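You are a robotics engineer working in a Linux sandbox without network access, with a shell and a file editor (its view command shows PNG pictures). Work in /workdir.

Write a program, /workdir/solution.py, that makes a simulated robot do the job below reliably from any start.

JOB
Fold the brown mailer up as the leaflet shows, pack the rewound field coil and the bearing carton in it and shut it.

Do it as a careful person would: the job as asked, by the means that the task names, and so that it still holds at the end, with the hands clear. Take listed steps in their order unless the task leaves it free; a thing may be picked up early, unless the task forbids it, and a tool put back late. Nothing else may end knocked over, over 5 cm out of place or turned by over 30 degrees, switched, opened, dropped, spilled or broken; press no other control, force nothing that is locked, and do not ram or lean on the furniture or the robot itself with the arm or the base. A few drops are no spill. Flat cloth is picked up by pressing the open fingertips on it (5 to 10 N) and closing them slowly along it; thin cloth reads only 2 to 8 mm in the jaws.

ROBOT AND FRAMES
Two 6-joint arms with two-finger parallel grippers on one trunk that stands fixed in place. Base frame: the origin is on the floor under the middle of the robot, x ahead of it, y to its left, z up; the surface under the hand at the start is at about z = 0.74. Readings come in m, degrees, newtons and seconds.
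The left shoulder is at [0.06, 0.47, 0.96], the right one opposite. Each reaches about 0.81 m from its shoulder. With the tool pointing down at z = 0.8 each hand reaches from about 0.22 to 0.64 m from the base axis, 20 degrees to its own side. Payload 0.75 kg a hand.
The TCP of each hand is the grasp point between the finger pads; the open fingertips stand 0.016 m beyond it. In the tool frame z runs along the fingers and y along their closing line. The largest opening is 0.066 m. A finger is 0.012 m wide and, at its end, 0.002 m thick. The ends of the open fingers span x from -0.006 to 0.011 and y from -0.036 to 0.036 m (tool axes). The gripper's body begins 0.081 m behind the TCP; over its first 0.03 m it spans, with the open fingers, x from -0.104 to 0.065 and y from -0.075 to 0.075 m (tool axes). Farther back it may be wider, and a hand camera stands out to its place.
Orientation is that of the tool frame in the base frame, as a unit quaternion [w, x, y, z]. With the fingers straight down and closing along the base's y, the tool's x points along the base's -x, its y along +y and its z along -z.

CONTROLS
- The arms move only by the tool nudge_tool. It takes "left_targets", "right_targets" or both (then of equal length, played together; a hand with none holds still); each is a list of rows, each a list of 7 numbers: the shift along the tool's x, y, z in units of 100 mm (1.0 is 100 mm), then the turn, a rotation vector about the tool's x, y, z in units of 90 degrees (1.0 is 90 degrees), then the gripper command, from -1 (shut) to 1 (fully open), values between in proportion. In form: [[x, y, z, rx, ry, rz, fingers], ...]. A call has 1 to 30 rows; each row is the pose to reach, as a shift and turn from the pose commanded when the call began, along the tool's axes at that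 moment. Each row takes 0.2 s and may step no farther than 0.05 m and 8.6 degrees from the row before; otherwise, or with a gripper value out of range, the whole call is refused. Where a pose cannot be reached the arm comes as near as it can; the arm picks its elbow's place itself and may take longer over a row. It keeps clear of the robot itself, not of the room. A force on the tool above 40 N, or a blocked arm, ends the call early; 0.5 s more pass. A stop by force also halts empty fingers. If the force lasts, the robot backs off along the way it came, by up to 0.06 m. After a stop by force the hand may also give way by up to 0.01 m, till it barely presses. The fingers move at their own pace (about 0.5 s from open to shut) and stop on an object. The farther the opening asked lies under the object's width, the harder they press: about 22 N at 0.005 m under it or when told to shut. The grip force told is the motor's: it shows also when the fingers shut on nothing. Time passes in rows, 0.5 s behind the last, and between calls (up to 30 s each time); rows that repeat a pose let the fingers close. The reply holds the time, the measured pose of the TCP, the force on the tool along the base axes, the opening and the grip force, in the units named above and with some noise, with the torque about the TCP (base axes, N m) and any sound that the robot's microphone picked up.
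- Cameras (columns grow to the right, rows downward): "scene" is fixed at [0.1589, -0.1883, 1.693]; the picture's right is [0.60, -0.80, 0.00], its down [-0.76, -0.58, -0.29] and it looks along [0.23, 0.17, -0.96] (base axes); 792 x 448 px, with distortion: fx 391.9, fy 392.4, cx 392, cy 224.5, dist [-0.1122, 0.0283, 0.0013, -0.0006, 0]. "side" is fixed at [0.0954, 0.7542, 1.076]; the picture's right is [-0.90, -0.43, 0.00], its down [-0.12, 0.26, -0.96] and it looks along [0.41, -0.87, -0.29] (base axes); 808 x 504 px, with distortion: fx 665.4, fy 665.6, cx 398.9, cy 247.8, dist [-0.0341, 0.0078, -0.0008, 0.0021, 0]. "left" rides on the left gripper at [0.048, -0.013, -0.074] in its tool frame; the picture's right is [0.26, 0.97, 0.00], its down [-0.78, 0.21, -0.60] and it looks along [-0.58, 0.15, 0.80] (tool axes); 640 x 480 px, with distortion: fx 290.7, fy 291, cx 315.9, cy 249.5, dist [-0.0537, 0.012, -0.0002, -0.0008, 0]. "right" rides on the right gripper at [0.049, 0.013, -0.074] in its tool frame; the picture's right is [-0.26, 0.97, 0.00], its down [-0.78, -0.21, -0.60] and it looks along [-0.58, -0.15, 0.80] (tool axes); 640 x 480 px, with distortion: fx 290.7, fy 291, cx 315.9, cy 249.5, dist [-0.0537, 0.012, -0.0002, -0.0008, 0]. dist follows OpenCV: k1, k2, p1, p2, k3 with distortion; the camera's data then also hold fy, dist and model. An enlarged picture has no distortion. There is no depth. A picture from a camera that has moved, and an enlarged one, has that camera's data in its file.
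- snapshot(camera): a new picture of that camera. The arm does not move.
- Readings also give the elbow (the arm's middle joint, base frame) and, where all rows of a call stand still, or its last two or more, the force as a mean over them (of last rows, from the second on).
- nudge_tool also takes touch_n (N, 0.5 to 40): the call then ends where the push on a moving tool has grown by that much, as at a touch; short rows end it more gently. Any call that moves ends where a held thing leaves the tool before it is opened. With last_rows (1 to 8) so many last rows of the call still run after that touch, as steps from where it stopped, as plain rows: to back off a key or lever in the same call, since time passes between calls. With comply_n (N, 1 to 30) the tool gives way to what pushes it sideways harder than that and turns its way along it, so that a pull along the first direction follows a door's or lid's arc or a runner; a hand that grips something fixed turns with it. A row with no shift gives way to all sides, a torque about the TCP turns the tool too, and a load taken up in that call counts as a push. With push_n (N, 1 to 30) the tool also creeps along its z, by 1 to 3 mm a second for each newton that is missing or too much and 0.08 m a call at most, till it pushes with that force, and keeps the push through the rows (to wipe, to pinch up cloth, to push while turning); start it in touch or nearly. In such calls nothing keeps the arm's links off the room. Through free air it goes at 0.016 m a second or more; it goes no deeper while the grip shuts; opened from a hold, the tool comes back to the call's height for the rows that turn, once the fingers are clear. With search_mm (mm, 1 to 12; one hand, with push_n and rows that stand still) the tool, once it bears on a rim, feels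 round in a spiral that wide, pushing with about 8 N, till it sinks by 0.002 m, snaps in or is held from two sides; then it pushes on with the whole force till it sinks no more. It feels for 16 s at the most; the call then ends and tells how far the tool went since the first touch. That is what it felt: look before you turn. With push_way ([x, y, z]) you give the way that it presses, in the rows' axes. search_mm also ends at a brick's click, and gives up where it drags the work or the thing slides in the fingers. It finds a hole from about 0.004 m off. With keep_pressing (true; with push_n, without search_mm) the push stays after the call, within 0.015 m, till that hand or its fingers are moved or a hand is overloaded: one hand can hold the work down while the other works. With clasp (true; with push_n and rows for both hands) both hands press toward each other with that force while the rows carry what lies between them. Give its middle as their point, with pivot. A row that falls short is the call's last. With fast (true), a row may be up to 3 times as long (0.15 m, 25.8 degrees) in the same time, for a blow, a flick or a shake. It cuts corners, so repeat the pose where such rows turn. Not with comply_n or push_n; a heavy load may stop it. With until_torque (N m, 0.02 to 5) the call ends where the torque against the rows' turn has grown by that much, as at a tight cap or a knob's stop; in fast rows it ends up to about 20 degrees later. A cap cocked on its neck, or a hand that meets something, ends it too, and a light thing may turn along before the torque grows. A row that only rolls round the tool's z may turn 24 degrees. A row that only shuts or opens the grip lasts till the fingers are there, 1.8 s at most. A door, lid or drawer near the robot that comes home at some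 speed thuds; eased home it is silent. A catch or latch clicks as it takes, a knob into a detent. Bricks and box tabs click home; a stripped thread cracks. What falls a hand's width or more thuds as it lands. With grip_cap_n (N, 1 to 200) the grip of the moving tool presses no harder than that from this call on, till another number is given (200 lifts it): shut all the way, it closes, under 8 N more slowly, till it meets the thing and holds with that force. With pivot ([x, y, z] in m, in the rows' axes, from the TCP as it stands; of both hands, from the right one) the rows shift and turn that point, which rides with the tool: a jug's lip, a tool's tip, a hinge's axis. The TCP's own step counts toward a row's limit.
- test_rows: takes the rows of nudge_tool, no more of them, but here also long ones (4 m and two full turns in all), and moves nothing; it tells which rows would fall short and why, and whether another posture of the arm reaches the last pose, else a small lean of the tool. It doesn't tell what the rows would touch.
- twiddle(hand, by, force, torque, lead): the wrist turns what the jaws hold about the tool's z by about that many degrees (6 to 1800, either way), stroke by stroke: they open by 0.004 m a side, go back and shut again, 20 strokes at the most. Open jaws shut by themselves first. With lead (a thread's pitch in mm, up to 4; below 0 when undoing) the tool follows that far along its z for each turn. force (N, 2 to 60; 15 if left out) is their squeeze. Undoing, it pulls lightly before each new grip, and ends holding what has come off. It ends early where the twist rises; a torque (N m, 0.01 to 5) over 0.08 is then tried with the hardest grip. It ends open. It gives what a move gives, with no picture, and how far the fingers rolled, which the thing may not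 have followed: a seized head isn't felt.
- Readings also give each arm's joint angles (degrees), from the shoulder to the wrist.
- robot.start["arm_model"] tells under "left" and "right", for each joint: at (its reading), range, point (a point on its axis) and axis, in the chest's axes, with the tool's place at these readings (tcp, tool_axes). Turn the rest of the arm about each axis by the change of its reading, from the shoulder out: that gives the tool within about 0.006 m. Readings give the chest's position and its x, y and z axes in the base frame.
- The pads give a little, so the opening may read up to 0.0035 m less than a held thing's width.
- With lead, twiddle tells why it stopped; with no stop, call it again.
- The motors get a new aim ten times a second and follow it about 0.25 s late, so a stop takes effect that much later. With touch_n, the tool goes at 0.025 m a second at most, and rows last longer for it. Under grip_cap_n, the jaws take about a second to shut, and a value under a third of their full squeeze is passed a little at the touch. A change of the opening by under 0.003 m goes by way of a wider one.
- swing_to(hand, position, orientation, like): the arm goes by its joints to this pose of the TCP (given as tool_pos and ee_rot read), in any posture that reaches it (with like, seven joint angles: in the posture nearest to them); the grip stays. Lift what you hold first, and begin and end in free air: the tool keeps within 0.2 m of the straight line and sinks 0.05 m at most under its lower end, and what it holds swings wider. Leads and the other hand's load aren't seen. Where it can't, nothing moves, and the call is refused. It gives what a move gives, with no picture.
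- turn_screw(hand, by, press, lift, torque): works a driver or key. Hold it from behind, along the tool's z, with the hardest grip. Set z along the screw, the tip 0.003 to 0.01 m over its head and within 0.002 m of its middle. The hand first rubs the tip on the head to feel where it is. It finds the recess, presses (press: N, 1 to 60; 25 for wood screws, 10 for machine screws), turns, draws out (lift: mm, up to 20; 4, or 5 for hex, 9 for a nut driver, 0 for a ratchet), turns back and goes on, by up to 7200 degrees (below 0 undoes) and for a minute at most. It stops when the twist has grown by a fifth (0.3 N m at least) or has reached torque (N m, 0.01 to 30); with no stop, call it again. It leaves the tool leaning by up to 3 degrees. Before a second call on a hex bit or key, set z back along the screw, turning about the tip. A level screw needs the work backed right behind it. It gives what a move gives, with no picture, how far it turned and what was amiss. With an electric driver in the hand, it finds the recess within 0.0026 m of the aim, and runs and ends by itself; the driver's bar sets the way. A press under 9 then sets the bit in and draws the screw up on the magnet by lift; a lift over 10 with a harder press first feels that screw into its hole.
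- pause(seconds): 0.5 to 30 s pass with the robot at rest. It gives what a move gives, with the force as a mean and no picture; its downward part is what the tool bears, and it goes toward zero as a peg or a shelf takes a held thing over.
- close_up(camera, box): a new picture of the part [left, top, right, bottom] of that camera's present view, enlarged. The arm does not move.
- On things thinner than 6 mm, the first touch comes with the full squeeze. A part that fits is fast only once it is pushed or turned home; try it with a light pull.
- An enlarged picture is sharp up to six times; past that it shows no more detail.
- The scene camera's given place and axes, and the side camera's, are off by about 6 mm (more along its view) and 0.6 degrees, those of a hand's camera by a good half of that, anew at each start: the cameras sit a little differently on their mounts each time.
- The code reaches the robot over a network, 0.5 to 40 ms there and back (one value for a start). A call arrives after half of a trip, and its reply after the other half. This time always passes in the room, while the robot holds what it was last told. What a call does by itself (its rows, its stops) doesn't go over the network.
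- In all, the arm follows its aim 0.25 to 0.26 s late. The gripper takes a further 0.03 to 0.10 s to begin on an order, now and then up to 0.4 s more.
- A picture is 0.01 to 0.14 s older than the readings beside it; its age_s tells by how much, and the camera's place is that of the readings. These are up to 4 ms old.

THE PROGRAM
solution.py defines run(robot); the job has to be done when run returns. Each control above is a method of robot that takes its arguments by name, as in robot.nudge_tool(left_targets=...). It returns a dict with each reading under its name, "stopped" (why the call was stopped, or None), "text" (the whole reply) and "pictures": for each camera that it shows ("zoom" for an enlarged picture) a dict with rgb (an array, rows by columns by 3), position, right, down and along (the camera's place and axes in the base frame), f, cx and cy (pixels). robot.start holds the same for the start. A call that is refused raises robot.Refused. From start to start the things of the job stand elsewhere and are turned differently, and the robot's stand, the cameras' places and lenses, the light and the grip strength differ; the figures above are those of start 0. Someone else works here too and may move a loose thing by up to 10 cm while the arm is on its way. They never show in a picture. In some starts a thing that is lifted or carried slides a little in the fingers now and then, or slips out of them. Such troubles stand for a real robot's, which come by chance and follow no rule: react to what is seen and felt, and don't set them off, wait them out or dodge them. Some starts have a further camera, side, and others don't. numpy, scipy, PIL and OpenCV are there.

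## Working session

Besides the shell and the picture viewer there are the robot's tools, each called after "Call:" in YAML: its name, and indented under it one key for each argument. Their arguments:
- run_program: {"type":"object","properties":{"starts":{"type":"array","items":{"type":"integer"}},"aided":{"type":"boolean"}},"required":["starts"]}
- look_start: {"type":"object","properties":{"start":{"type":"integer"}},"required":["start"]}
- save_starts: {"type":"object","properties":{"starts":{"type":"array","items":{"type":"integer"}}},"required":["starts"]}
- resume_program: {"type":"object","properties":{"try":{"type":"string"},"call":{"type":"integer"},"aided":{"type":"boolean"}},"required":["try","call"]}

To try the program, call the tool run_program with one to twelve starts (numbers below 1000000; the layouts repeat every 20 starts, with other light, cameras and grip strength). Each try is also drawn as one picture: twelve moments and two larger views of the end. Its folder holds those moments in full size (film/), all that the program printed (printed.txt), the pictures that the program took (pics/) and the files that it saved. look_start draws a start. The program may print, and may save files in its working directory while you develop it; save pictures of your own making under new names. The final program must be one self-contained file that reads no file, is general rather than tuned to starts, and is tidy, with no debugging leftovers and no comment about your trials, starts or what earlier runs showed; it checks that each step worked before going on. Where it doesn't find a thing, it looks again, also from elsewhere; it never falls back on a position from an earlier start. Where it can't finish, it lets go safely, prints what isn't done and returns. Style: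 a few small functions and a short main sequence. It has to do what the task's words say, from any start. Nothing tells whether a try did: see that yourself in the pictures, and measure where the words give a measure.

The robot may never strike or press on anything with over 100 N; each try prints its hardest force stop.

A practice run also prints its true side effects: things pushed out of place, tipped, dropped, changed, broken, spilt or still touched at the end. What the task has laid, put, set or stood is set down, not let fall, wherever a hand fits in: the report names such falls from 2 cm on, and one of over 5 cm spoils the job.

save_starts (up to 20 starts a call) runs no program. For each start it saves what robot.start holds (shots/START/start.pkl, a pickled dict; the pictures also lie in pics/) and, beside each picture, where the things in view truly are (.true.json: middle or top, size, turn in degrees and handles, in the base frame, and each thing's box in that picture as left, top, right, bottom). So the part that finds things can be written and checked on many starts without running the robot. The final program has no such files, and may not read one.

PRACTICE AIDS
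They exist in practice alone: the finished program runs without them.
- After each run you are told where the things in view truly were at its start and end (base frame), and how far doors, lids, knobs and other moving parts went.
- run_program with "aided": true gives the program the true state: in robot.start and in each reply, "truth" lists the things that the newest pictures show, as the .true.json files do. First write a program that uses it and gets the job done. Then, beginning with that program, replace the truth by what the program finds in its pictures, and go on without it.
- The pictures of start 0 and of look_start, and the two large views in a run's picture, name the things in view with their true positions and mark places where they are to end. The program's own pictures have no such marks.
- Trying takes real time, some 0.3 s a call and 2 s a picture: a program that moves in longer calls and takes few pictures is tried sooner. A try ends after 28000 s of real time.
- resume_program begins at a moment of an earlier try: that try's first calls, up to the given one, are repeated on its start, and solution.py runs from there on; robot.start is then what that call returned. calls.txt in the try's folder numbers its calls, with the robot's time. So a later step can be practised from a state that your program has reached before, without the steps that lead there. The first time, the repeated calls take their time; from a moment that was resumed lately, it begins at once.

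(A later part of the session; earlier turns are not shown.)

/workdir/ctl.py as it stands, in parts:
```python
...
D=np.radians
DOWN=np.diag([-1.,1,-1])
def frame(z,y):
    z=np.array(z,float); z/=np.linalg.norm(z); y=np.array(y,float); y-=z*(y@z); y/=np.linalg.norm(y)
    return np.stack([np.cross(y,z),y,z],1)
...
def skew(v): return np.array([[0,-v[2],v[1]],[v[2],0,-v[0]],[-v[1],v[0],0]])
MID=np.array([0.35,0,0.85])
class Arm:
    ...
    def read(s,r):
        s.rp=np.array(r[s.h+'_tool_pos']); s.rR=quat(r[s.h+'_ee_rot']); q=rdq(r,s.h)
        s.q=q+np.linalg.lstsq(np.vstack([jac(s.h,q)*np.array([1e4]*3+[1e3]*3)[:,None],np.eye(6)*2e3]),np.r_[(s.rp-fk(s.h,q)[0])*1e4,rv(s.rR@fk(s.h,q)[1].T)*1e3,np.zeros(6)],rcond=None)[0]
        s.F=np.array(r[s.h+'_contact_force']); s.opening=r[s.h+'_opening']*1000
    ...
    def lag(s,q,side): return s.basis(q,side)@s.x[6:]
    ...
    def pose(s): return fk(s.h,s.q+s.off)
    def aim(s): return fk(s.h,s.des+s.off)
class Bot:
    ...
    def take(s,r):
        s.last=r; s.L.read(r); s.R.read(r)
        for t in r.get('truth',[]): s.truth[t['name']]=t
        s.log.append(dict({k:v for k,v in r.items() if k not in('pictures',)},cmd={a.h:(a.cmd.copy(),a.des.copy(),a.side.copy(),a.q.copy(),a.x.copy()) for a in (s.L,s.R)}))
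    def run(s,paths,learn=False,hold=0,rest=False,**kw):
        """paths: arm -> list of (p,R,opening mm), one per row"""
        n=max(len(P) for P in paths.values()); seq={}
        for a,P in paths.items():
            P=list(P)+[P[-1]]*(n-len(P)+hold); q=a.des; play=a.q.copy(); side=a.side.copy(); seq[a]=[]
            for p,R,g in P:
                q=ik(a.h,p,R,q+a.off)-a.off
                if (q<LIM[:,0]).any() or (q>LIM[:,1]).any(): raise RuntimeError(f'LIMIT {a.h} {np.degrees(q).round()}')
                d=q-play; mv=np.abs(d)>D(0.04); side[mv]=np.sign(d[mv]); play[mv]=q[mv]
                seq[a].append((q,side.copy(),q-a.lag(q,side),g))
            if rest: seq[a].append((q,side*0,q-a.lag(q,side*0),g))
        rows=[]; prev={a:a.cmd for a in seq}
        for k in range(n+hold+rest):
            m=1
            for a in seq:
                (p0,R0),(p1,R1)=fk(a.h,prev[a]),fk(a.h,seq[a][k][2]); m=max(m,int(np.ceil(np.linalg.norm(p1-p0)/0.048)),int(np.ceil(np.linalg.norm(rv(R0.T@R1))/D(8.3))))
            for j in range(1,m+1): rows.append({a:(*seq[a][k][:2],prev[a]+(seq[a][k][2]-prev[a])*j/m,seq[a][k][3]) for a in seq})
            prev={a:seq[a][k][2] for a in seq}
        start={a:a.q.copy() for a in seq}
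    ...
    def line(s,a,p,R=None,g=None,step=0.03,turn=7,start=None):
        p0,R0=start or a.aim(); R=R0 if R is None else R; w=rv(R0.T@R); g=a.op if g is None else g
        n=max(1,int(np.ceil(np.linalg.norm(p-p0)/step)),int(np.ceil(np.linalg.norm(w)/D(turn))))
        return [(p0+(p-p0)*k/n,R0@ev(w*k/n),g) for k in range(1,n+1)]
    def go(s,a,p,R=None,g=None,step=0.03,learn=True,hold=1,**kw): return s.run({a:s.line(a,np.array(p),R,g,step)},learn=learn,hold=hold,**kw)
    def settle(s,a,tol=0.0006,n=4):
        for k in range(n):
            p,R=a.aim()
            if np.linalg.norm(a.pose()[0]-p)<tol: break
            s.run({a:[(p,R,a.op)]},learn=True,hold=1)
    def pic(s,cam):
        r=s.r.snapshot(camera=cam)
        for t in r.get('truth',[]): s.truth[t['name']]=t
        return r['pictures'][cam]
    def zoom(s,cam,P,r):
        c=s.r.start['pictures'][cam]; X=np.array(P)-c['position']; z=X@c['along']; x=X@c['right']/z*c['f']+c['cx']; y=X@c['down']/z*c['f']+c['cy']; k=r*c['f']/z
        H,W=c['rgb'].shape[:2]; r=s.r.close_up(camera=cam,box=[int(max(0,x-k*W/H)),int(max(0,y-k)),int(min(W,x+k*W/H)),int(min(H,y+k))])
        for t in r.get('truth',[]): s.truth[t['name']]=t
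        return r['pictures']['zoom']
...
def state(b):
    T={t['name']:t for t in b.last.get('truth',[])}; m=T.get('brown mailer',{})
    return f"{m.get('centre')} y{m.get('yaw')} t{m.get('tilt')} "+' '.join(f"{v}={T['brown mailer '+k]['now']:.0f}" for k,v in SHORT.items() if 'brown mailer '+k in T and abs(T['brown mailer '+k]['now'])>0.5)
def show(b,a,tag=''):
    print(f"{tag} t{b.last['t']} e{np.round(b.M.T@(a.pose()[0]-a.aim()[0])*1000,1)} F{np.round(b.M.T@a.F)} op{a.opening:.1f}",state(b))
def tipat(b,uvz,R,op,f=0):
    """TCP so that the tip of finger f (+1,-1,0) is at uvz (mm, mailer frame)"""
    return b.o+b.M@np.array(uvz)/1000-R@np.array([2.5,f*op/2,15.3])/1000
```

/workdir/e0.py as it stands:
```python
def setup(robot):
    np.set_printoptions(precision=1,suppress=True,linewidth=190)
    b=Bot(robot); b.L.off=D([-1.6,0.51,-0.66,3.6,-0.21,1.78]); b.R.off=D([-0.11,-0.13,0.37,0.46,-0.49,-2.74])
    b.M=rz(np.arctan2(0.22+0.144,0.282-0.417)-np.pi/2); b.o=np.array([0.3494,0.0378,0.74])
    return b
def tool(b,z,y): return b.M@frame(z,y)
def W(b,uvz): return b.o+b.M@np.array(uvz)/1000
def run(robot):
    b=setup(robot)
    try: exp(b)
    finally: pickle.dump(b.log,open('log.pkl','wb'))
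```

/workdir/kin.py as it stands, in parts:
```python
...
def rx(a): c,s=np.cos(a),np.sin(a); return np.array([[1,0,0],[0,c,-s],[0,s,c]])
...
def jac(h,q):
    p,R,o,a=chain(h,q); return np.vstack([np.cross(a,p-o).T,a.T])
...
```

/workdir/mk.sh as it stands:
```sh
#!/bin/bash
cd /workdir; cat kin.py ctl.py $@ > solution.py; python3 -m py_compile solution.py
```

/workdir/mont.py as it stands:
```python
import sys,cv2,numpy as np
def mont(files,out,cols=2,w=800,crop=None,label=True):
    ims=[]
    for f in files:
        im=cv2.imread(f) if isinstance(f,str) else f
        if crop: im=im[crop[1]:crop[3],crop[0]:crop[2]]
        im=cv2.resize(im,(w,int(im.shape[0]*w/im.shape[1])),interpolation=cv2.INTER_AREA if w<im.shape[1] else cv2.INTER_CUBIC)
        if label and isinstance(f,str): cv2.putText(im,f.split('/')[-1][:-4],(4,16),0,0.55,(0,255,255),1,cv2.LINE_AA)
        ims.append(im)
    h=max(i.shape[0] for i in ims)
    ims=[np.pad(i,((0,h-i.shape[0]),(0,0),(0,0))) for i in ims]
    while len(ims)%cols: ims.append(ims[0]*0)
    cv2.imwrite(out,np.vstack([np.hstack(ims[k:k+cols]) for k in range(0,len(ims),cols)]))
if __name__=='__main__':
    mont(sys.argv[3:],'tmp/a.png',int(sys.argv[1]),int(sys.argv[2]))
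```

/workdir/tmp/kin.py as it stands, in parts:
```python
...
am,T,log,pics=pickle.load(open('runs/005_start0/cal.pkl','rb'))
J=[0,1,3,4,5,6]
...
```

View /workdir/tmp/b.png

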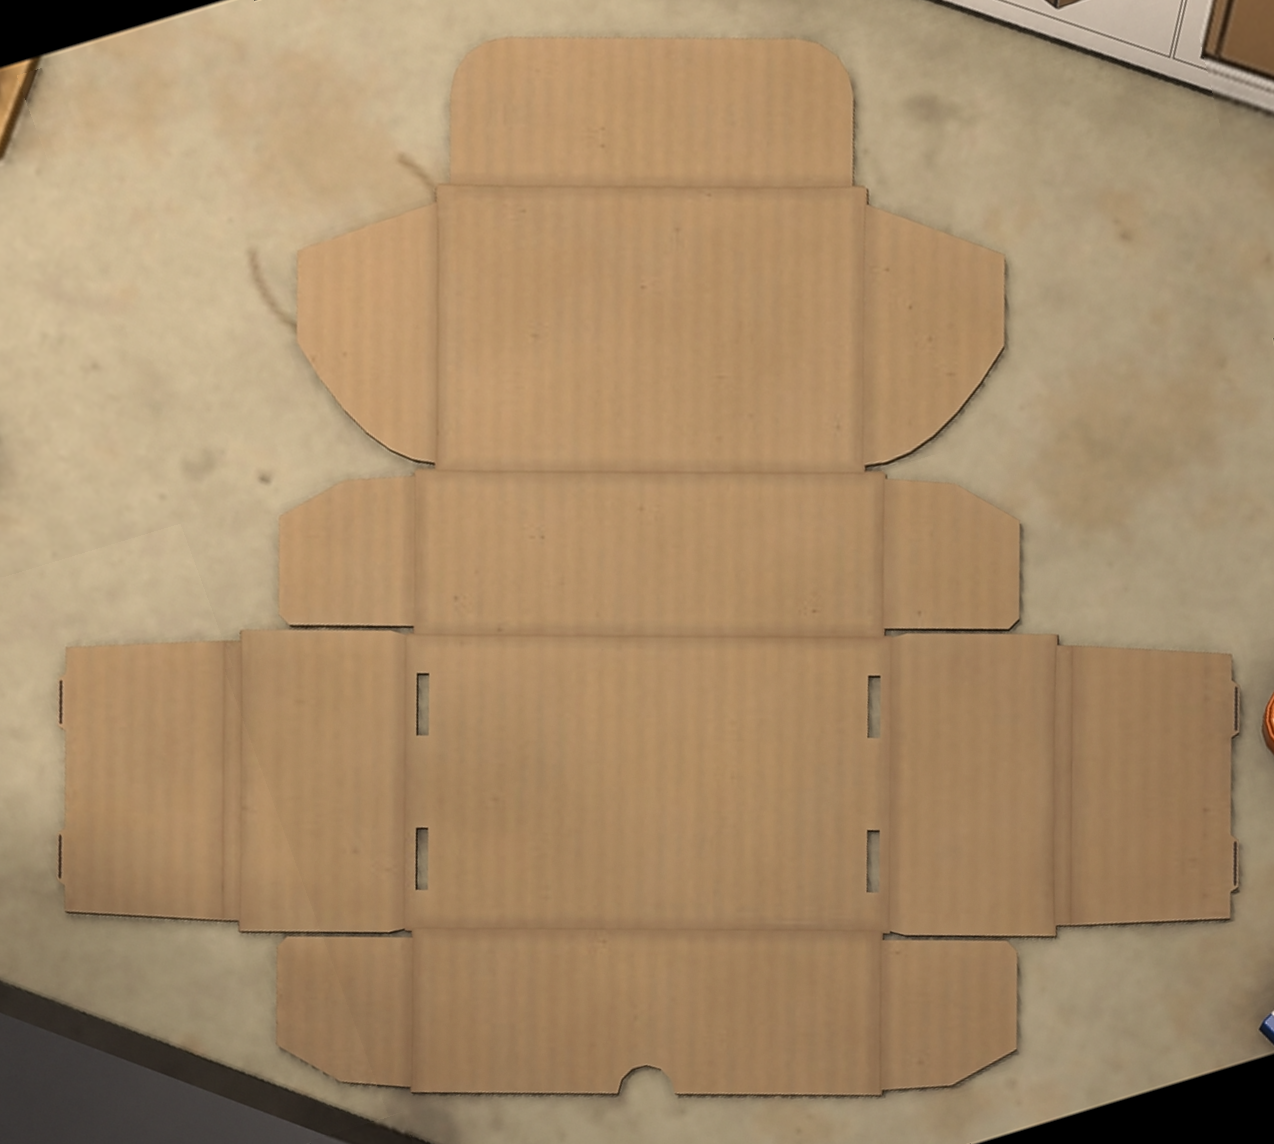

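```bash
cd /workdir; python3 mont.py 2 800 runs/002_start0/pics/00[1-6]_zoom.png
```

```text
(no output)
```

View /workdir/tmp/a.png

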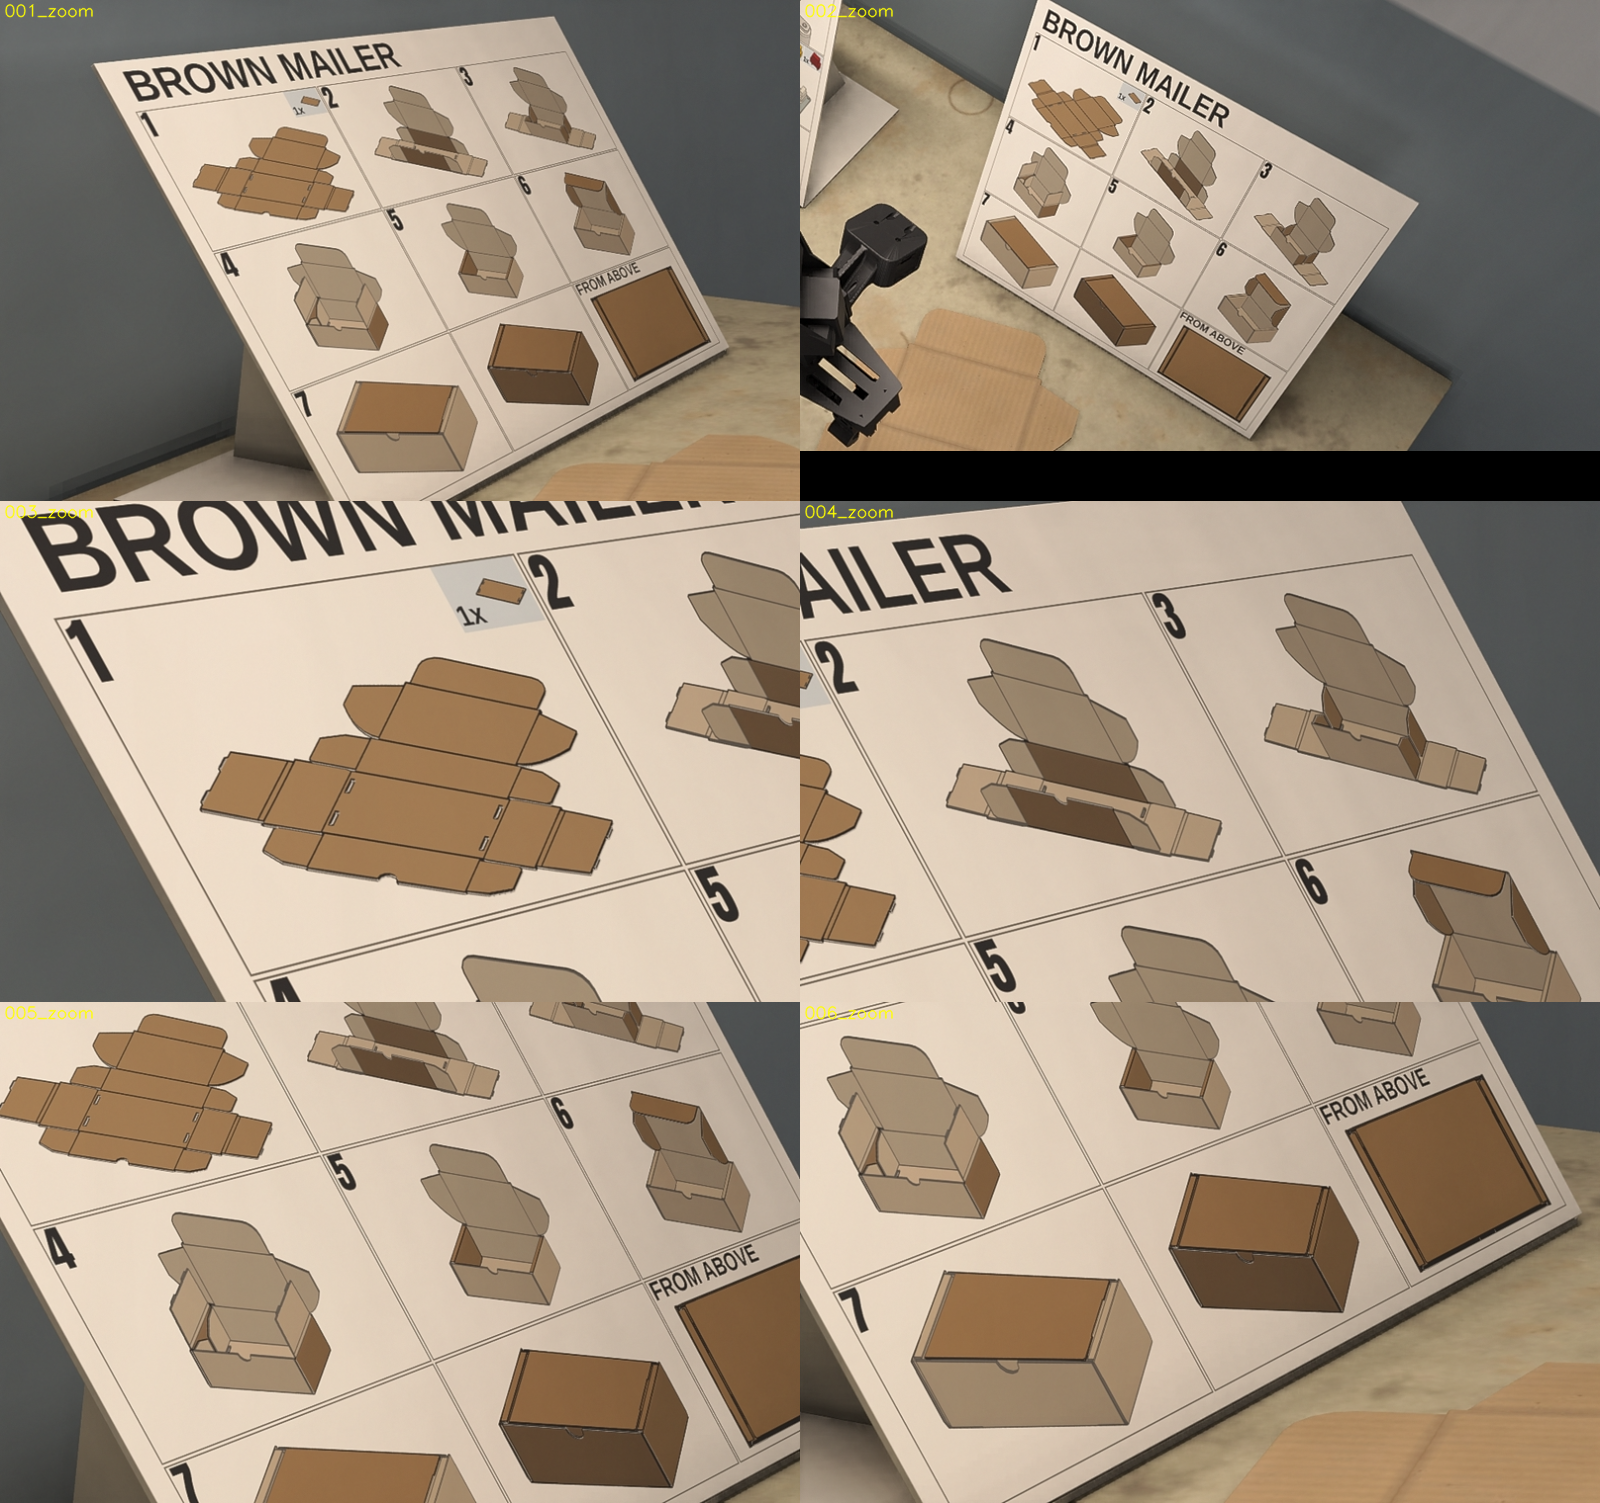

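```bash
cd /workdir; cat > tmp/stiff.py <<'E'
import sys,pickle,glob,numpy as np
sys.path.insert(0,'.')
from kin import *
np.set_printoptions(precision=2,suppress=True,linewidth=200)
X={'left':[],'right':[]}
for f in sorted(glob.glob('runs/*/log.pkl')):
    L=pickle.load(open(f,'rb'))
    for r in L[1:]:
        if r.get('stopped') or [k for k in r if 'hand' in k]: break
        if 'cmd' not in r: continue
        for h in X:
            cmd,des,side,q,x=r['cmd'][h]
            tau=jac(h,q).T@np.r_[r[h+'_contact_force'],r[h+'_torque']]
            X[h].append(np.r_[cmd-q,tau])
for h in X:
    A=np.array(X[h]); print(h,len(A))
    for j in range(6):
        d,t=A[:,j],A[:,6+j]; p=np.polyfit(d,t,1); print(j,p,np.corrcoef(d,t)[0,1],np.degrees(d.std()),(t-np.polyval(p,d)).std())
print(L[5].keys()); print(L[5]['text'])
E
python3 tmp/stiff.py; python3 - <<'E'
import pickle
s=pickle.load(open('/workdir/shots/0/start.pkl','rb'))
print(s.keys()); print(s['text'][:3000])
E
```

```text
dict_keys(['stopped', 'text', 't', 'left_tool_pos', 'left_ee_rot', 'left_contact_force', 'left_torque', 'left_opening', 'left_grip_force', 'left_joint angles', 'left_elbow', 'right_tool_pos', 'right_ee_rot', 'right_contact_force', 'right_torque', 'right_opening', 'right_grip_force', 'right_joint angles', 'right_elbow', 'chest position', 'chest axes', 'pictures', 'arm_model'])
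t: 0.0
left_tool_pos: [0.3371, 0.1039, 1.0403]
left_ee_rot: [-0.004, 0.002, 1.0, 0.007]
left_contact_force: [1.2, 0.8, 0.3]
left_torque: [-0.07, 0.0, 0.03]
left_opening: 0.0658
left_grip_force: 0.1
left_joint angles: [52.9, 21.0, 0.0, 64.9, 0.0, 95.0, 52.6]
left_elbow: [0.157, 0.3407, 1.2211]
right_tool_pos: [0.3677, -0.2628, 0.9747]
right_ee_rot: [-0.005, -0.002, 1.0, -0.004]
right_contact_force: [1.0, 0.0, 0.6]
right_torque: [-0.03, 0.01, -0.02]
right_opening: 0.0661
right_grip_force: 0.0
right_joint angles: [34.0, 4.8, 0.0, 100.5, -0.1, 75.5, 33.8]
right_elbow: [0.1301, -0.4264, 1.2548]
chest position: [-0.0001, 0.0001, 0.9599]
chest axes: [[1.0, 0.0, 0.0], [0.0, 1.0, 0.0], [0.0, 0.0, 1.0]]Traceback (most recent call last):
  File "/workdir/tmp/stiff.py", line 12, in <module>
    cmd,des,side,q,x=r['cmd'][h]
    ^^^^^^^^^^^^^^^^
ValueError: not enough values to unpack (expected 5, got 4)
```

```bash
cd /workdir; sed -i 's/cmd,des,side,q,x=r\[.cmd.\]\[h\]/cmd,des,side,q=r["cmd"][h][:4]/' tmp/stiff.py; python3 tmp/stiff.py; python3 - <<'E'
import pickle
s=pickle.load(open('/workdir/shots/0/start.pkl','rb'))
print(s['arm_model'])
E
```

```text
left 103
0 [-9.26  0.09] -0.12977461963815426 0.2952074979526618 0.3643431634156344
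1 [-106.24    0.28] -0.7362756031391269 0.5271210487325884 0.8983167983719084
2 [-35.2   -0.01] -0.1431487567570785 0.4349042868151737 1.8473090552267832
3 [-3.79  0.03] -0.16502600406551848 0.5860626825828448 0.23164547291626505
4 [-53.26  -0.15] -0.44720198296309377 0.4404359198351331 0.8188366282698515
5 [0.75 0.  ] 0.2784564943020349 0.7278827937882872 0.032775901112044856
right 103
0 [-39.29   0.13] -0.3285922672852126 0.22031570988919214 0.43426593753412435
1 [-160.24   -2.53] -0.8251967885958853 0.946981559252707 1.8128415615512792
2 [-208.38    0.69] -0.7396798314181808 0.37796827826242324 1.2506203717135904
3 [-3.61  0.18] -0.07027788054749125 0.21776485750226926 0.19489742618154693
4 [-139.91   -0.49] -0.5536228462393256 0.364550525549388 1.3390670458828435
5 [-4.1  -0.02] -0.49006312586705725 0.31965981911247926 0.04073368732700012
dict_keys(['stopped', 'text', 't', 'left_tool_pos', 'left_ee_rot', 'left_contact_force', 'left_torque', 'left_opening', 'left_grip_force', 'left_joint angles', 'left_elbow', 'right_tool_pos', 'right_ee_rot', 'right_contact_force', 'right_torque', 'right_opening', 'right_grip_force', 'right_joint angles', 'right_elbow', "right joints allow a turn about the tool's z of", 'chest position', 'chest axes', 'truth', 'cmd'])
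t: 11.1
left_tool_pos: [0.3172, 0.2518, 0.8617]
left_ee_rot: [-0.02, -0.052, 0.998, -0.019]
left_contact_force: [0.5, -0.4, 3.3]
left_torque: [0.13, 0.13, -0.04]
left_opening: 0.0658
left_grip_force: 0.0
left_joint angles: [38.4, 8.5, 0.0, 120.0, 4.0, 51.9, 41.8]
left_elbow: [0.1392, 0.4044, 1.2503]
right_tool_pos: [0.3703, -0.0188, 0.7819]
right_ee_rot: [-0.249, 0.559, 0.774, 0.163]
right_contact_force: [-6.9, -5.9, 3.8]
right_torque: [-0.12, 0.07, 0.18]
right_opening: 0.0661
right_grip_force: 0.1
right_joint angles: [44.5, 45.2, 0.0, 82.5, 45.5, 47.1, 85.7]
right_elbow: [0.2427, -0.2919, 1.1282]
right joints allow a turn about the tool's z of: [90.0, -260.0]
chest position: [-0.0001, 0.0001, 0.9599]
chest axes: [[1.0, 0.0, 0.0], [0.0, 1.0, 0.0], [0.0, 0.0, 1.0]]
{'left': {'at': [52.86, 21.02, 0.0, 64.92, 0.01, 95.01, 52.59], 'range': [[-175.0, 175.0], [-104.0, 70.0], [0.0, 0.0], [2.0, 178.0], [-175.0, 175.0], [-105.0, 126.0], [-175.0, 175.0]], 'point': [[0.06, 0.47, -0.0481], [0.06, 0.47, 0.0], [0.06, 0.47, 0.0], [0.1585, 0.3399, 0.2587], [0.279, 0.1809, 0.2728], [0.3392, 0.1013, 0.2799], [0.3381, 0.1027, 0.1752]], 'axis': [[0.0, 0.0, -1.0], [0.7972, 0.6037, 0.0], [0.0, 0.0, 0.0], [0.7972, 0.6037, 0.0], [-0.6022, 0.7952, -0.0707], [0.7972, 0.6037, -0.0003], [0.0103, -0.0132, 0.9999]], 'slides': [False, False, False, False, False, False, False], 'tcp': [0.3372, 0.104, 0.0802], 'tool_axes': [[-0.9999, 0.004, 0.0095], [0.0041, 0.9999, 0.0131], [-0.0095, 0.0131, -0.9999]]}, 'right': {'at': [33.95, 4.84, 0.0, 100.53, -0.06, 75.46, 33.76], 'range': [[-175.0, 175.0], [-104.0, 70.0], [0.0, 0.0], [2.0, 178.0], [-175.0, 175.0], [-105.0, 126.0], [-175.0, 175.0]], 'point': [[0.06, -0.47, -0.048], [0.06, -0.47, 0.0], [0.06, -0.47, 0.0], [0.1302, -0.4227, 0.2939], [0.2902, -0.315, 0.2409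], [0.3702, -0.2612, 0.2144], [0.369, -0.2621, 0.1097]], 'axis': [[0.0, 0.0, 1.0], [-0.5585, 0.8295, 0.0], [0.0, 0.0, 0.0], [-0.5585, 0.8295, 0.0], [0.7998, 0.5386, -0.2651], [-0.5588, 0.8293, -0.001], [-0.0114, -0.0089, -0.9999]], 'slides': [False, False, False, False, False, False, False], 'tcp': [0.3679, -0.2629, 0.0147], 'tool_axes': [[-0.9999, -0.0028, 0.0107], [-0.0029, 1.0, -0.0089], [-0.0106, -0.0089, -0.9999]]}}
```

```bash
cd /workdir; cat > tmp/stiff.py <<'E'
import sys,pickle,glob,numpy as np
sys.path.insert(0,'.')
from kin import *
np.set_printoptions(precision=2,suppress=True,linewidth=200)
X=[]
for f in sorted(glob.glob('runs/*/log.pkl')):
    L=pickle.load(open(f,'rb'))
    for r in L[1:]:
        if r.get('stopped') or [k for k in r if 'hand' in k]: break
        if 'cmd' not in r: continue
        for h in ('left','right'):
            cmd,des,side,q=r['cmd'][h][:4]
            X.append((jac(h,q),cmd-q,np.array(r[h+'_contact_force']),np.array(r[h+'_torque']),f,h))
for name,fn in dict(pinv=lambda J:np.linalg.pinv(J[:3].T),full=lambda J:np.linalg.inv(J.T)[:3],**{f'damp{l}':(lambda J,l=l:(np.linalg.inv(J@J.T+l*l*np.eye(6))@J)[:3]) for l in (.01,.03,.05,.1)}).items():
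  for run in ('all',):
    A=np.vstack([np.hstack([fn(J)*d,fn(J)*J[2]]) for J,d,F,T,f,h in X]); y=np.concatenate([x[2] for x in X])
    w=np.ones(len(y))
    for it in range(10):
        k=np.linalg.lstsq(A*w[:,None],y*w,rcond=None)[0]; e=A@k-y; w=1/np.sqrt(1+(e/1.5)**2)
    print(name,k,np.median(abs(e)),np.median(abs(y)))
E
python3 tmp/stiff.py
```

```text
pinv [ -15.09 -171.42 -153.27  -99.9  -277.      0.      0.      3.28    6.28  -25.23   -5.8    -0.  ] 1.6737651281333676 3.8
full [   7.8  -168.83  -31.59   -6.81  -80.49   10.95   -0.      3.73    2.62   15.05    7.5    -0.  ] 2.3178737594849377 3.8
damp0.01 [   8.88 -172.55  -30.24   -7.15  -86.45   11.33   -0.      3.9     2.77   15.94    7.47   -0.  ] 2.2879601685383886 3.8
damp0.03 [  14.   -190.17  -27.01   -9.9  -108.99   14.03   -0.      4.64    3.38   18.32    6.31    0.  ] 1.8462620210212315 3.8
damp0.05 [  14.83 -201.92  -34.8   -12.77 -103.88   19.08    0.      4.83    3.44   16.29    4.65    0.  ] 1.855330439909792 3.8
damp0.1 [  16.25 -239.4   -56.13  -14.9   -82.14   39.73    0.      4.99    3.15   16.78    2.26   -0.  ] 1.8197378561882056 3.8
```

```bash
cd /workdir; python3 - <<'E'
s=open('ctl.py').read()
s=s.replace("def run(s,paths,learn=False,hold=0,rest=False,**kw):","def run(s,paths,learn=False,hold=0,rest=False,force=None,**kw):")
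s=s.replace("""            if rest: seq[a].append((q,side*0,q-a.lag(q,side*0),g))""","""            if rest: seq[a].append((q,side*0,q-a.lag(q,side*0)+(0 if force is None else jac(a.h,q)[:3].T@force/KJ),g))""")
s=s.replace("MID=np.array","KJ=np.array([43,265,227,10.4,60,10.4])\nMID=np.array")
open('ctl.py','w').write(s)
E
cat > e2.py <<'E'
def warm(b):
    L,R=b.L,b.R
    b.run({L:b.line(L,np.array([0.3,0.38,1.0]),DOWN),R:b.line(R,np.array([0.3,-0.35,1.0]),DOWN,66)},learn=True,hold=1)
    b.pic('scene')
    for k in ([0.4,0.3,0.9],[0.33,0.2,0.95],[0.32,0.25,0.86]):
        b.run({L:b.line(L,np.array(k),DOWN),R:b.line(R,np.array(k)*[1,-1,1],DOWN,66)},learn=True,hold=1)
def exp(b):
    L,R=b.L,b.R
    warm(b)
    Rr=tool(b,[0,0.8,-1],[1,0,0]); u,v=60,-40
    b.go(R,tipat(b,[u,v,30],Rr,0),Rr,50); b.settle(R)
    b.go(R,tipat(b,[u,v,8],Rr,0),step=0.01); b.settle(R)
    b.go(R,tipat(b,[u,v,3],Rr,0),learn=False,step=0.01); show(b,R,'R')
    for f in (4,8,12,16,8):
        b.go(R,R.aim()[0],learn=False,rest=True,force=np.array([0,0,-f])); b.take(b.r.pause(seconds=1)); show(b,R,f'R {f}'); print(np.degrees(R.cmd-R.q).round(2).tolist())
    g=60; u=82
    T=lambda t: b.M@rx(-D(t))@frame([0,0,-1],[0,1,0]); Rl=T(20)
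    b.go(L,tipat(b,[u,147,30],Rl,g,1),Rl,g); show(b,L); b.settle(L)
    b.go(L,tipat(b,[u,146,5],Rl,g,1),step=0.01); b.settle(L); show(b,L,'L above')
    b.go(L,tipat(b,[u,146,-0.5],Rl,g,1),step=0.003,learn=False); show(b,L,'L down')
    b.go(L,L.aim()[0],g=0,hold=4,learn=False,grip_cap_n=4); show(b,L,'shut'); print(b.last['left_grip_force'])
    g=L.opening
    arc=lambda th,r,g,t,go: (tipat(b,[u,90+r*np.cos(D(th)),r*np.sin(D(th))],T(t),g,1),T(t),go)
    for ths in ((10,20,30),(40,50,60),(68,75)):
        b.run({L:[arc(th,52,g,20+th/4,0) for th in ths]}); show(b,L,f'L {ths[-1]}')
    b.zoom('side',W(b,[u,90,30]),0.1)
    b.go(L,L.aim()[0],g=66,hold=2,learn=False); show(b,L,'open')
    b.go(L,L.aim()[0]+b.M@[0,0.04,0.06]); show(b,L,'off')
    b.zoom('side',W(b,[u,90,30]),0.1)
    for k in range(2): b.take(b.r.pause(seconds=5)); show(b,L,'wait')
    for top in (90,120,150,170):
        a=b.truth['brown mailer left back ear']['now']
        if a<8: break
        Rl=T(45); b.go(L,tipat(b,[u,160,70],Rl,0),Rl,0,grip_cap_n=200)
        a0=max(a-25,4); b.go(L,tipat(b,[u,160,52*np.sin(D(a0))],Rl,0))
        b.run({L:[arc(th,max(43,50-(th-a0)/3),0,45,0) for th in np.linspace(a0,top-5,12)]},hold=1); show(b,L,f'push {top}')
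        b.run({L:[arc(th,45,0,45,0) for th in np.linspace(top-5,top-70,6)]}); show(b,L,f'back')
        b.go(L,L.aim()[0]+b.M@[0,0.04,0.02]); show(b,L,'off')
        b.take(b.r.pause(seconds=5)); show(b,L,'wait')
    b.zoom('side',W(b,[u,90,30]),0.1)
E
./mk.sh e0.py e2.py
```

```text
(no output)
```

Call:
run_program:
  starts: [0]
  aided: true

```text
start 0: the program ran to its end; ended at 70 s after 48 calls; force stops 0; side effects: pk mailer is still touched; picture: runs/011_start0/film.png
truly, at the start (base frame, m): brown mailer middle [0.349, 0.038, 0.741], turned -70.0 degrees; rewound field coil middle [0.471, -0.202, 0.748], turned -18.0 degrees; brown mailer inside top [0.353, 0.039, 0.743], turned -70.0 degrees; bearing carton middle [0.356, -0.248, 0.748], turned -115.0 degrees; brown mailer right inner wall middle [0.417, -0.144, 0.741], turned to 0.0 degrees (shut 90.0, open 0.0); brown mailer right wall top middle [0.405, -0.112, 0.741], turned to 0.0 degrees (shut 90.0, open 0.0); brown mailer right front ear middle [0.308, -0.1, 0.741], turned to -0.0 degrees (shut 90.0, open 0.0); brown mailer right outer wall middle [0.393, -0.08, 0.741], turned to -0.0 degrees (shut 90.0, open 0.0); brown mailer left outer wall middle [0.306, 0.155, 0.741], turned to -0.0 degrees (shut 90.0, open 0.0); brown mailer left back ear middle [0.391, 0.176, 0.741], turned to 0.0 degrees (shut 90.0, open 0.0); brown mailer left wall top middle [0.294, 0.188, 0.741], turned to 0.0 degrees (shut 90.0, open 0.0); brown mailer back wall middle [0.432, 0.068, 0.741], turned to -0.0 degrees (shut 90.0, open 0.0); brown mailer left front ear middle [0.228, 0.115, 0.741], turned to -0.0 degrees (shut 90.0, open 0.0); brown mailer front wall middle [0.267, 0.007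, 0.741], turned to 0.0 degrees (shut 90.0, open 0.0); brown mailer left inner wall middle [0.282, 0.22, 0.741], turned to 0.0 degrees (shut 90.0, open 0.0); brown mailer right back ear middle [0.47, -0.04, 0.741], turned to 0.0 degrees (shut 90.0, open 0.0)
truly, at the end (base frame, m): brown mailer middle [0.352, 0.035, 0.741], turned -71.0 degrees; rewound field coil middle [0.471, -0.202, 0.748], turned -18.0 degrees; brown mailer inside top [0.356, 0.036, 0.743], turned -71.0 degrees; bearing carton middle [0.356, -0.248, 0.748], turned -115.0 degrees; brown mailer back wall middle [0.436, 0.063, 0.741], turned to 0.0 degrees (shut 90.0, open 0.0); brown mailer right back ear middle [0.472, -0.046, 0.742], turned to 0.0 degrees (shut 90.0, open 0.0); brown mailer right outer wall middle [0.393, -0.084, 0.742], turned to 0.1 degrees (shut 90.0, open 0.0); brown mailer right wall top middle [0.404, -0.117, 0.742], turned to 0.0 degrees (shut 90.0, open 0.0); brown mailer lid middle [0.517, 0.091, 0.742], turned to -0.0 degrees (shut 90.0, open 0.0); brown mailer right lid wing middle [0.552, -0.008, 0.742], turned to 0.0 degrees (shut 90.0, open 0.0); brown mailer left back ear middle [0.397, 0.172, 0.742], turned to 0.3 degrees (shut 90.0, open 0.0); brown mailer left wall top middle [0.301, 0.186, 0.742], turned to -0.1 degrees (shut 90.0, open 0.0); brown mailer left outer wall middle [0.312, 0.153, 0.742], turned to 0.1 degrees (shut 90.0, open 0.0); brown mailer right inner wall middle [0.415, -0.149, 0.742], turned to -0.0 degrees (shut 90.0, open 0.0); brown mailer left inner wall middle [0.29, 0.218, 0.742], turned to -0.0 degrees (shut 90.0, open 0.0); brown mailer front wall middle [0.269, 0.006, 0.742], turned to 0.2 degrees (shut 90.0, open 0.0)
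truly, parts that move: brown mailer right inner wall turns from 90 (shut) to 0 (open) degrees: 0 at the start, 0 to 0 on the way, -0 at the end; brown mailer right wall top turns from 90 (shut) to 0 (open) degrees: 0 at the start, 0 to 0 on the way, 0 at the end; brown mailer right front ear turns from 90 (shut) to 0 (open) degrees: -0 at the start, -0 to -0 on the way, -0 at the end; brown mailer right outer wall turns from 90 (shut) to 0 (open) degrees: -0 at the start, -0 to 0.8 on the way, 0.1 at the end; brown mailer left outer wall turns from 90 (shut) to 0 (open) degrees: -0 at the start, -0 to 0.1 on the way, 0.1 at the end; brown mailer left back ear turns from 90 (shut) to 0 (open) degrees: 0 at the start, 0 to 0.3 on the way, 0.3 at the end; brown mailer left wall top turns from 90 (shut) to 0 (open) degrees: 0 at the start, -0.1 to 0 on the way, -0.1 at the end; brown mailer back wall turns from 90 (shut) to 0 (open) degrees: -0 at the start, -0 to 0.2 on the way, 0 at the end
R t21.0 e[ 0.5 -0.5  3.3] F[-11.  -5.   8.] op50.5 [0.349, 0.038, 0.741] y-70.0 t0 
R 4 t23.7 e[ 0.6 -0.4  3.3] F[8. 3. 7.] op50.5 [0.349, 0.038, 0.741] y-70.0 t0 
[-0.0, -0.21, 0.03, -1.73, -0.31, -0.11]
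R 8 t26.3 e[-0.3 -0.3  3.6] F[ 1.  3. 11.] op49.1 [0.349, 0.038, 0.741] y-70.0 t0 
[-0.45, 0.62, 0.4, -1.93, -0.19, -1.43]
R 12 t29.0 e[-0.1 -0.2  4.3] F[ 7.  6. 16.] op48.9 [0.35, 0.037, 0.741] y-70.0 t0 
[-0.76, 1.45, 0.64, -2.84, 0.17, -1.12]
R 16 t31.8 e[-0.7 -1.5  4.1] F[ 5.  6. 22.] op48.6 [0.35, 0.036, 0.741] y-70.0 t0 ro=1
[-0.95, 2.12, 1.05, -3.55, -0.03, -1.93]
R 8 t34.8 e[ 0.6 -1.7  3.8] F[-2.  2. 12.] op49.6 [0.35, 0.037, 0.741] y-70.0 t0 
[-0.37, 0.73, 0.34, -1.64, -0.06, -1.23]
 t36.5 e[-0.   1.  -0.6] F[-4.  6.  3.] op60.1 [0.35, 0.037, 0.741] y-70.0 t0 
L above t45.3 e[-0.2  0.5 -0.5] F[ 4. -5. -6.] op60.1 [0.35, 0.037, 0.741] y-70.0 t0 
L down t46.4 e[-0.3  0.6  2.2] F[-4.  7.  7.] op60.2 [0.35, 0.037, 0.741] y-70.0 t0 
shut t52.7 e[ 6.8  5.3 -1.9] F[1. 5. 4.] op26.1 [0.352, 0.035, 0.741] y-71.0 t0 
2.6
L 30 t54.6 e[ 1.4 -0.4 -0.4] F[ 3. -6. -6.] op0.1 [0.352, 0.035, 0.741] y-71.0 t0 
L 60 t55.8 e[ 1.  -0.1 -0.9] F[ 4. -7. -7.] op0.1 [0.352, 0.035, 0.741] y-71.0 t0 
L 75 t56.7 e[1.2 0.5 0.6] F[-4.  5.  3.] op0.1 [0.352, 0.035, 0.741] y-71.0 t0 
open t57.9 e[ 0.4 -0.6  0.8] F[-1. -1.  3.] op66.2 [0.352, 0.035, 0.741] y-71.0 t0 
off t59.2 e[ 0.9 -0.8  1.4] F[ 5. -7. -6.] op66.2 [0.352, 0.035, 0.741] y-71.0 t0 
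wait t64.8 e[ 0.4 -0.1  1.6] F[ 3. -4. -5.] op66.2 [0.352, 0.035, 0.741] y-71.0 t0 
wait t70.3 e[0.2 0.1 2.1] F[ 3. -3. -3.] op66.2 [0.352, 0.035, 0.741] y-71.0 t0
```

```bash
cd /workdir; ls runs/011_start0 runs/011_start0/film runs/011_start0/pics; cat runs/011_start0/calls.txt | tail -32
```

```text
runs/011_start0:
calls.txt
film
film.png
log.pkl
pics
printed.txt
solution.py

runs/011_start0/film:
00_0s.png
01_3s.png
02_13s.png
03_18s.png
04_24s.png
05_29s.png
06_40s.png
07_45s.png
08_53s.png
09_58s.png
10_70s.png
11_70s.png

runs/011_start0/pics:
000_left.json
000_left.png
000_right.json
000_right.png
000_scene.json
000_scene.png
000_side.json
000_side.png
002_scene.json
002_scene.png
051_zoom.json
051_zoom.png
055_zoom.json
055_zoom.png
060_zoom.json
060_zoom.png
17 22.1 s nudge_tool
18 23.7 s pause
19 24.8 s nudge_tool
20 26.3 s pause
21 27.5 s nudge_tool
22 29.0 s pause
23 30.3 s nudge_tool
24 31.8 s pause
25 33.3 s nudge_tool
26 34.8 s pause
27 36.5 s nudge_tool
28 37.5 s nudge_tool
29 38.4 s nudge_tool
30 39.3 s nudge_tool
31 40.2 s nudge_tool
32 41.6 s nudge_tool
33 42.5 s nudge_tool
34 43.4 s nudge_tool
35 44.3 s nudge_tool
36 45.3 s nudge_tool
37 46.4 s nudge_tool
38 52.7 s nudge_tool
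39 54.6 s nudge_tool
40 55.8 s nudge_tool
41 56.7 s nudge_tool
42 56.7 s close_up
43 57.9 s nudge_tool
44 59.2 s nudge_tool
45 59.2 s close_up
46 64.8 s pause
47 70.3 s pause
48 70.3 s close_up
```

View /workdir/runs/011_start0/film.png

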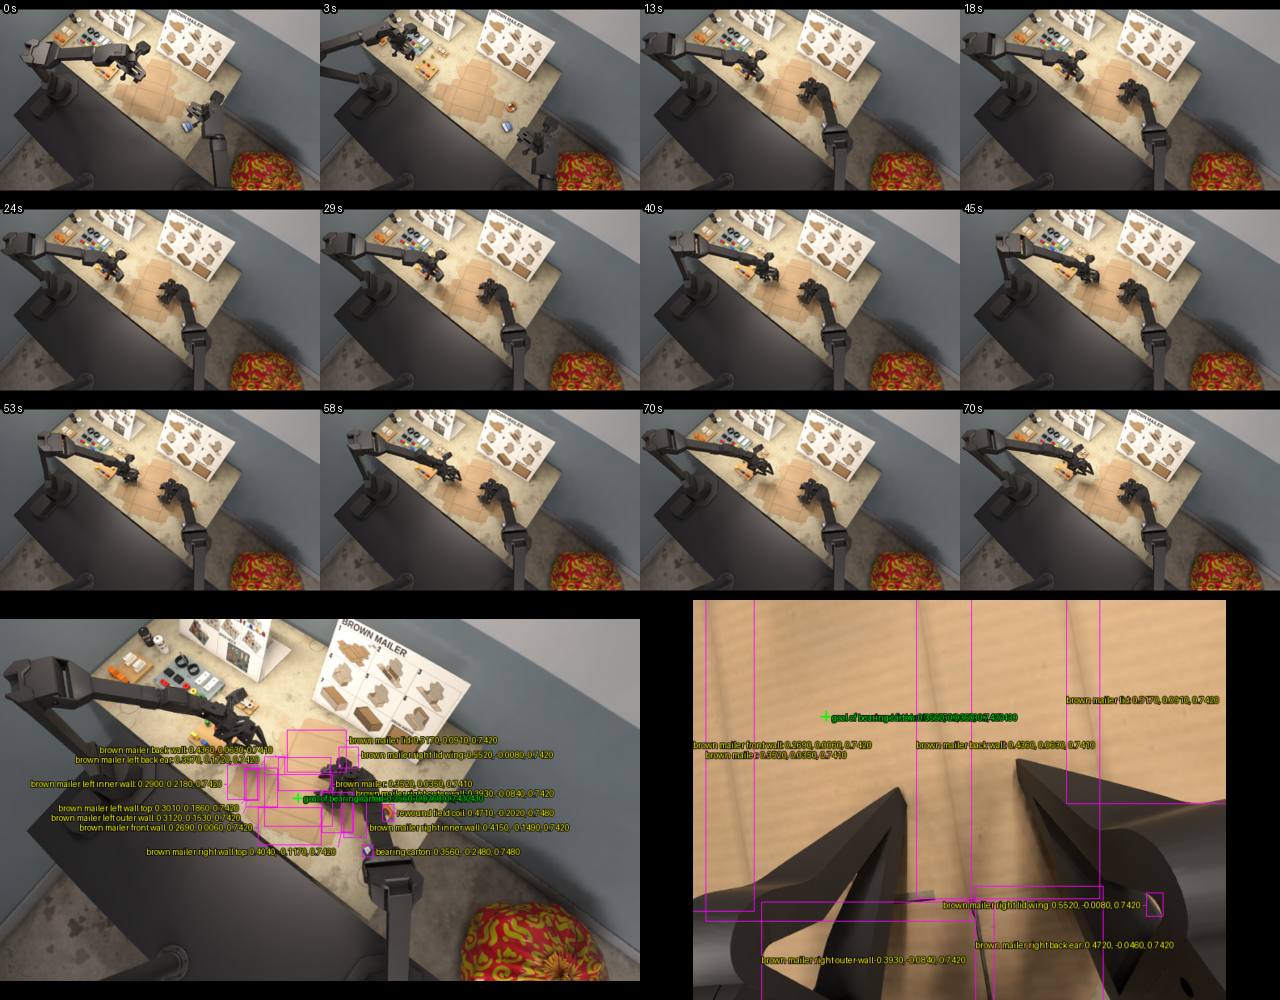

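```bash
cd /workdir; cat >> e0.py <<'E'
def warm(b):
    L,R=b.L,b.R
    b.run({L:b.line(L,np.array([0.3,0.38,1.0]),DOWN),R:b.line(R,np.array([0.3,-0.35,1.0]),DOWN,66)},learn=True,hold=1)
    b.pic('scene')
    for k in ([0.4,0.3,0.9],[0.33,0.2,0.95],[0.32,0.25,0.86]):
        b.run({L:b.line(L,np.array(k),DOWN),R:b.line(R,np.array(k)*[1,-1,1],DOWN,66)},learn=True,hold=1)
def tips(b,a):
    p,R=a.pose(); return ' '.join(str(np.round(b.M.T@(p+R@np.array([2.5,f*a.opening/2,15.3])/1000-b.o)*1000,1)) for f in (-1,1))
E
python3 - <<'E'
s=open('/workdir/ctl.py').read()
s=s.replace("""                seq[a].append((q,side.copy(),q-a.lag(q,side),g))
            if rest: seq[a].append((q,side*0,q-a.lag(q,side*0)+(0 if force is None else jac(a.h,q)[:3].T@force/KJ),g))""",
"""                push=0 if force is None else jac(a.h,q)[:3].T@force/KJ
                seq[a].append((q,side.copy(),q-a.lag(q,side)+push,g))
            if rest: seq[a].append((q,side*0,q-a.lag(q,side*0)+push,g))""")
s=s.replace("""F{np.round(b.M.T@a.F)} op{a.opening:.1f}",state(b))""","""{tips(b,a)} F{np.round(b.M.T@a.F)} op{a.opening:.1f} g{b.last[a.h+'_grip_force']}",state(b))""")
open('/workdir/ctl.py','w').write(s)
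E
cat > e2.py <<'E'
def clamp(b,a,u,cap,fz,top):
    g=61; T=lambda t: b.M@rx(D(t))@frame([0,0,-1],[0,1,0]); t0=-3; Rl=T(t0); f=np.array([0,0,-fz])
    b.go(a,tipat(b,[u,85,30],Rl,g,-1),Rl,g,grip_cap_n=200); b.settle(a)
    b.go(a,tipat(b,[u,85,8],Rl,g,-1),step=0.01); b.settle(a); show(b,a,'above')
    b.go(a,tipat(b,[u,85,3],Rl,g,-1),step=0.003,learn=False,force=f,rest=True); show(b,a,'down')
    b.go(a,a.aim()[0],g=0,hold=0,learn=False,grip_cap_n=cap,force=f,rest=True); show(b,a,'shut'); b.pic('left')
    g=a.opening; v=85+(61-g)/2
    for ths in (np.arange(4,21,8),np.arange(28,top+1,7)):
        b.run({a:[(tipat(b,[u,v,3],T(th),g,-1),T(th),0) for th in ths]},force=f); show(b,a,f'rot {ths[-1]}')
    b.pic('left'); b.zoom('side',W(b,[u,90,30]),0.1)
    b.go(a,a.aim()[0],g=66,hold=0,learn=False); show(b,a,'open')
    b.go(a,a.aim()[0]+b.M@[0,0.03,0.06]); show(b,a,'off')
    b.go(a,a.aim()[0]+b.M@[0,0.03,0.02],T(0)); show(b,a,'off')
def exp(b):
    L,R=b.L,b.R
    warm(b)
    clamp(b,L,82,8,10,35)
    clamp(b,L,-82,5,6,42)
E
./mk.sh e0.py e2.py
```

```text
(no output)
```

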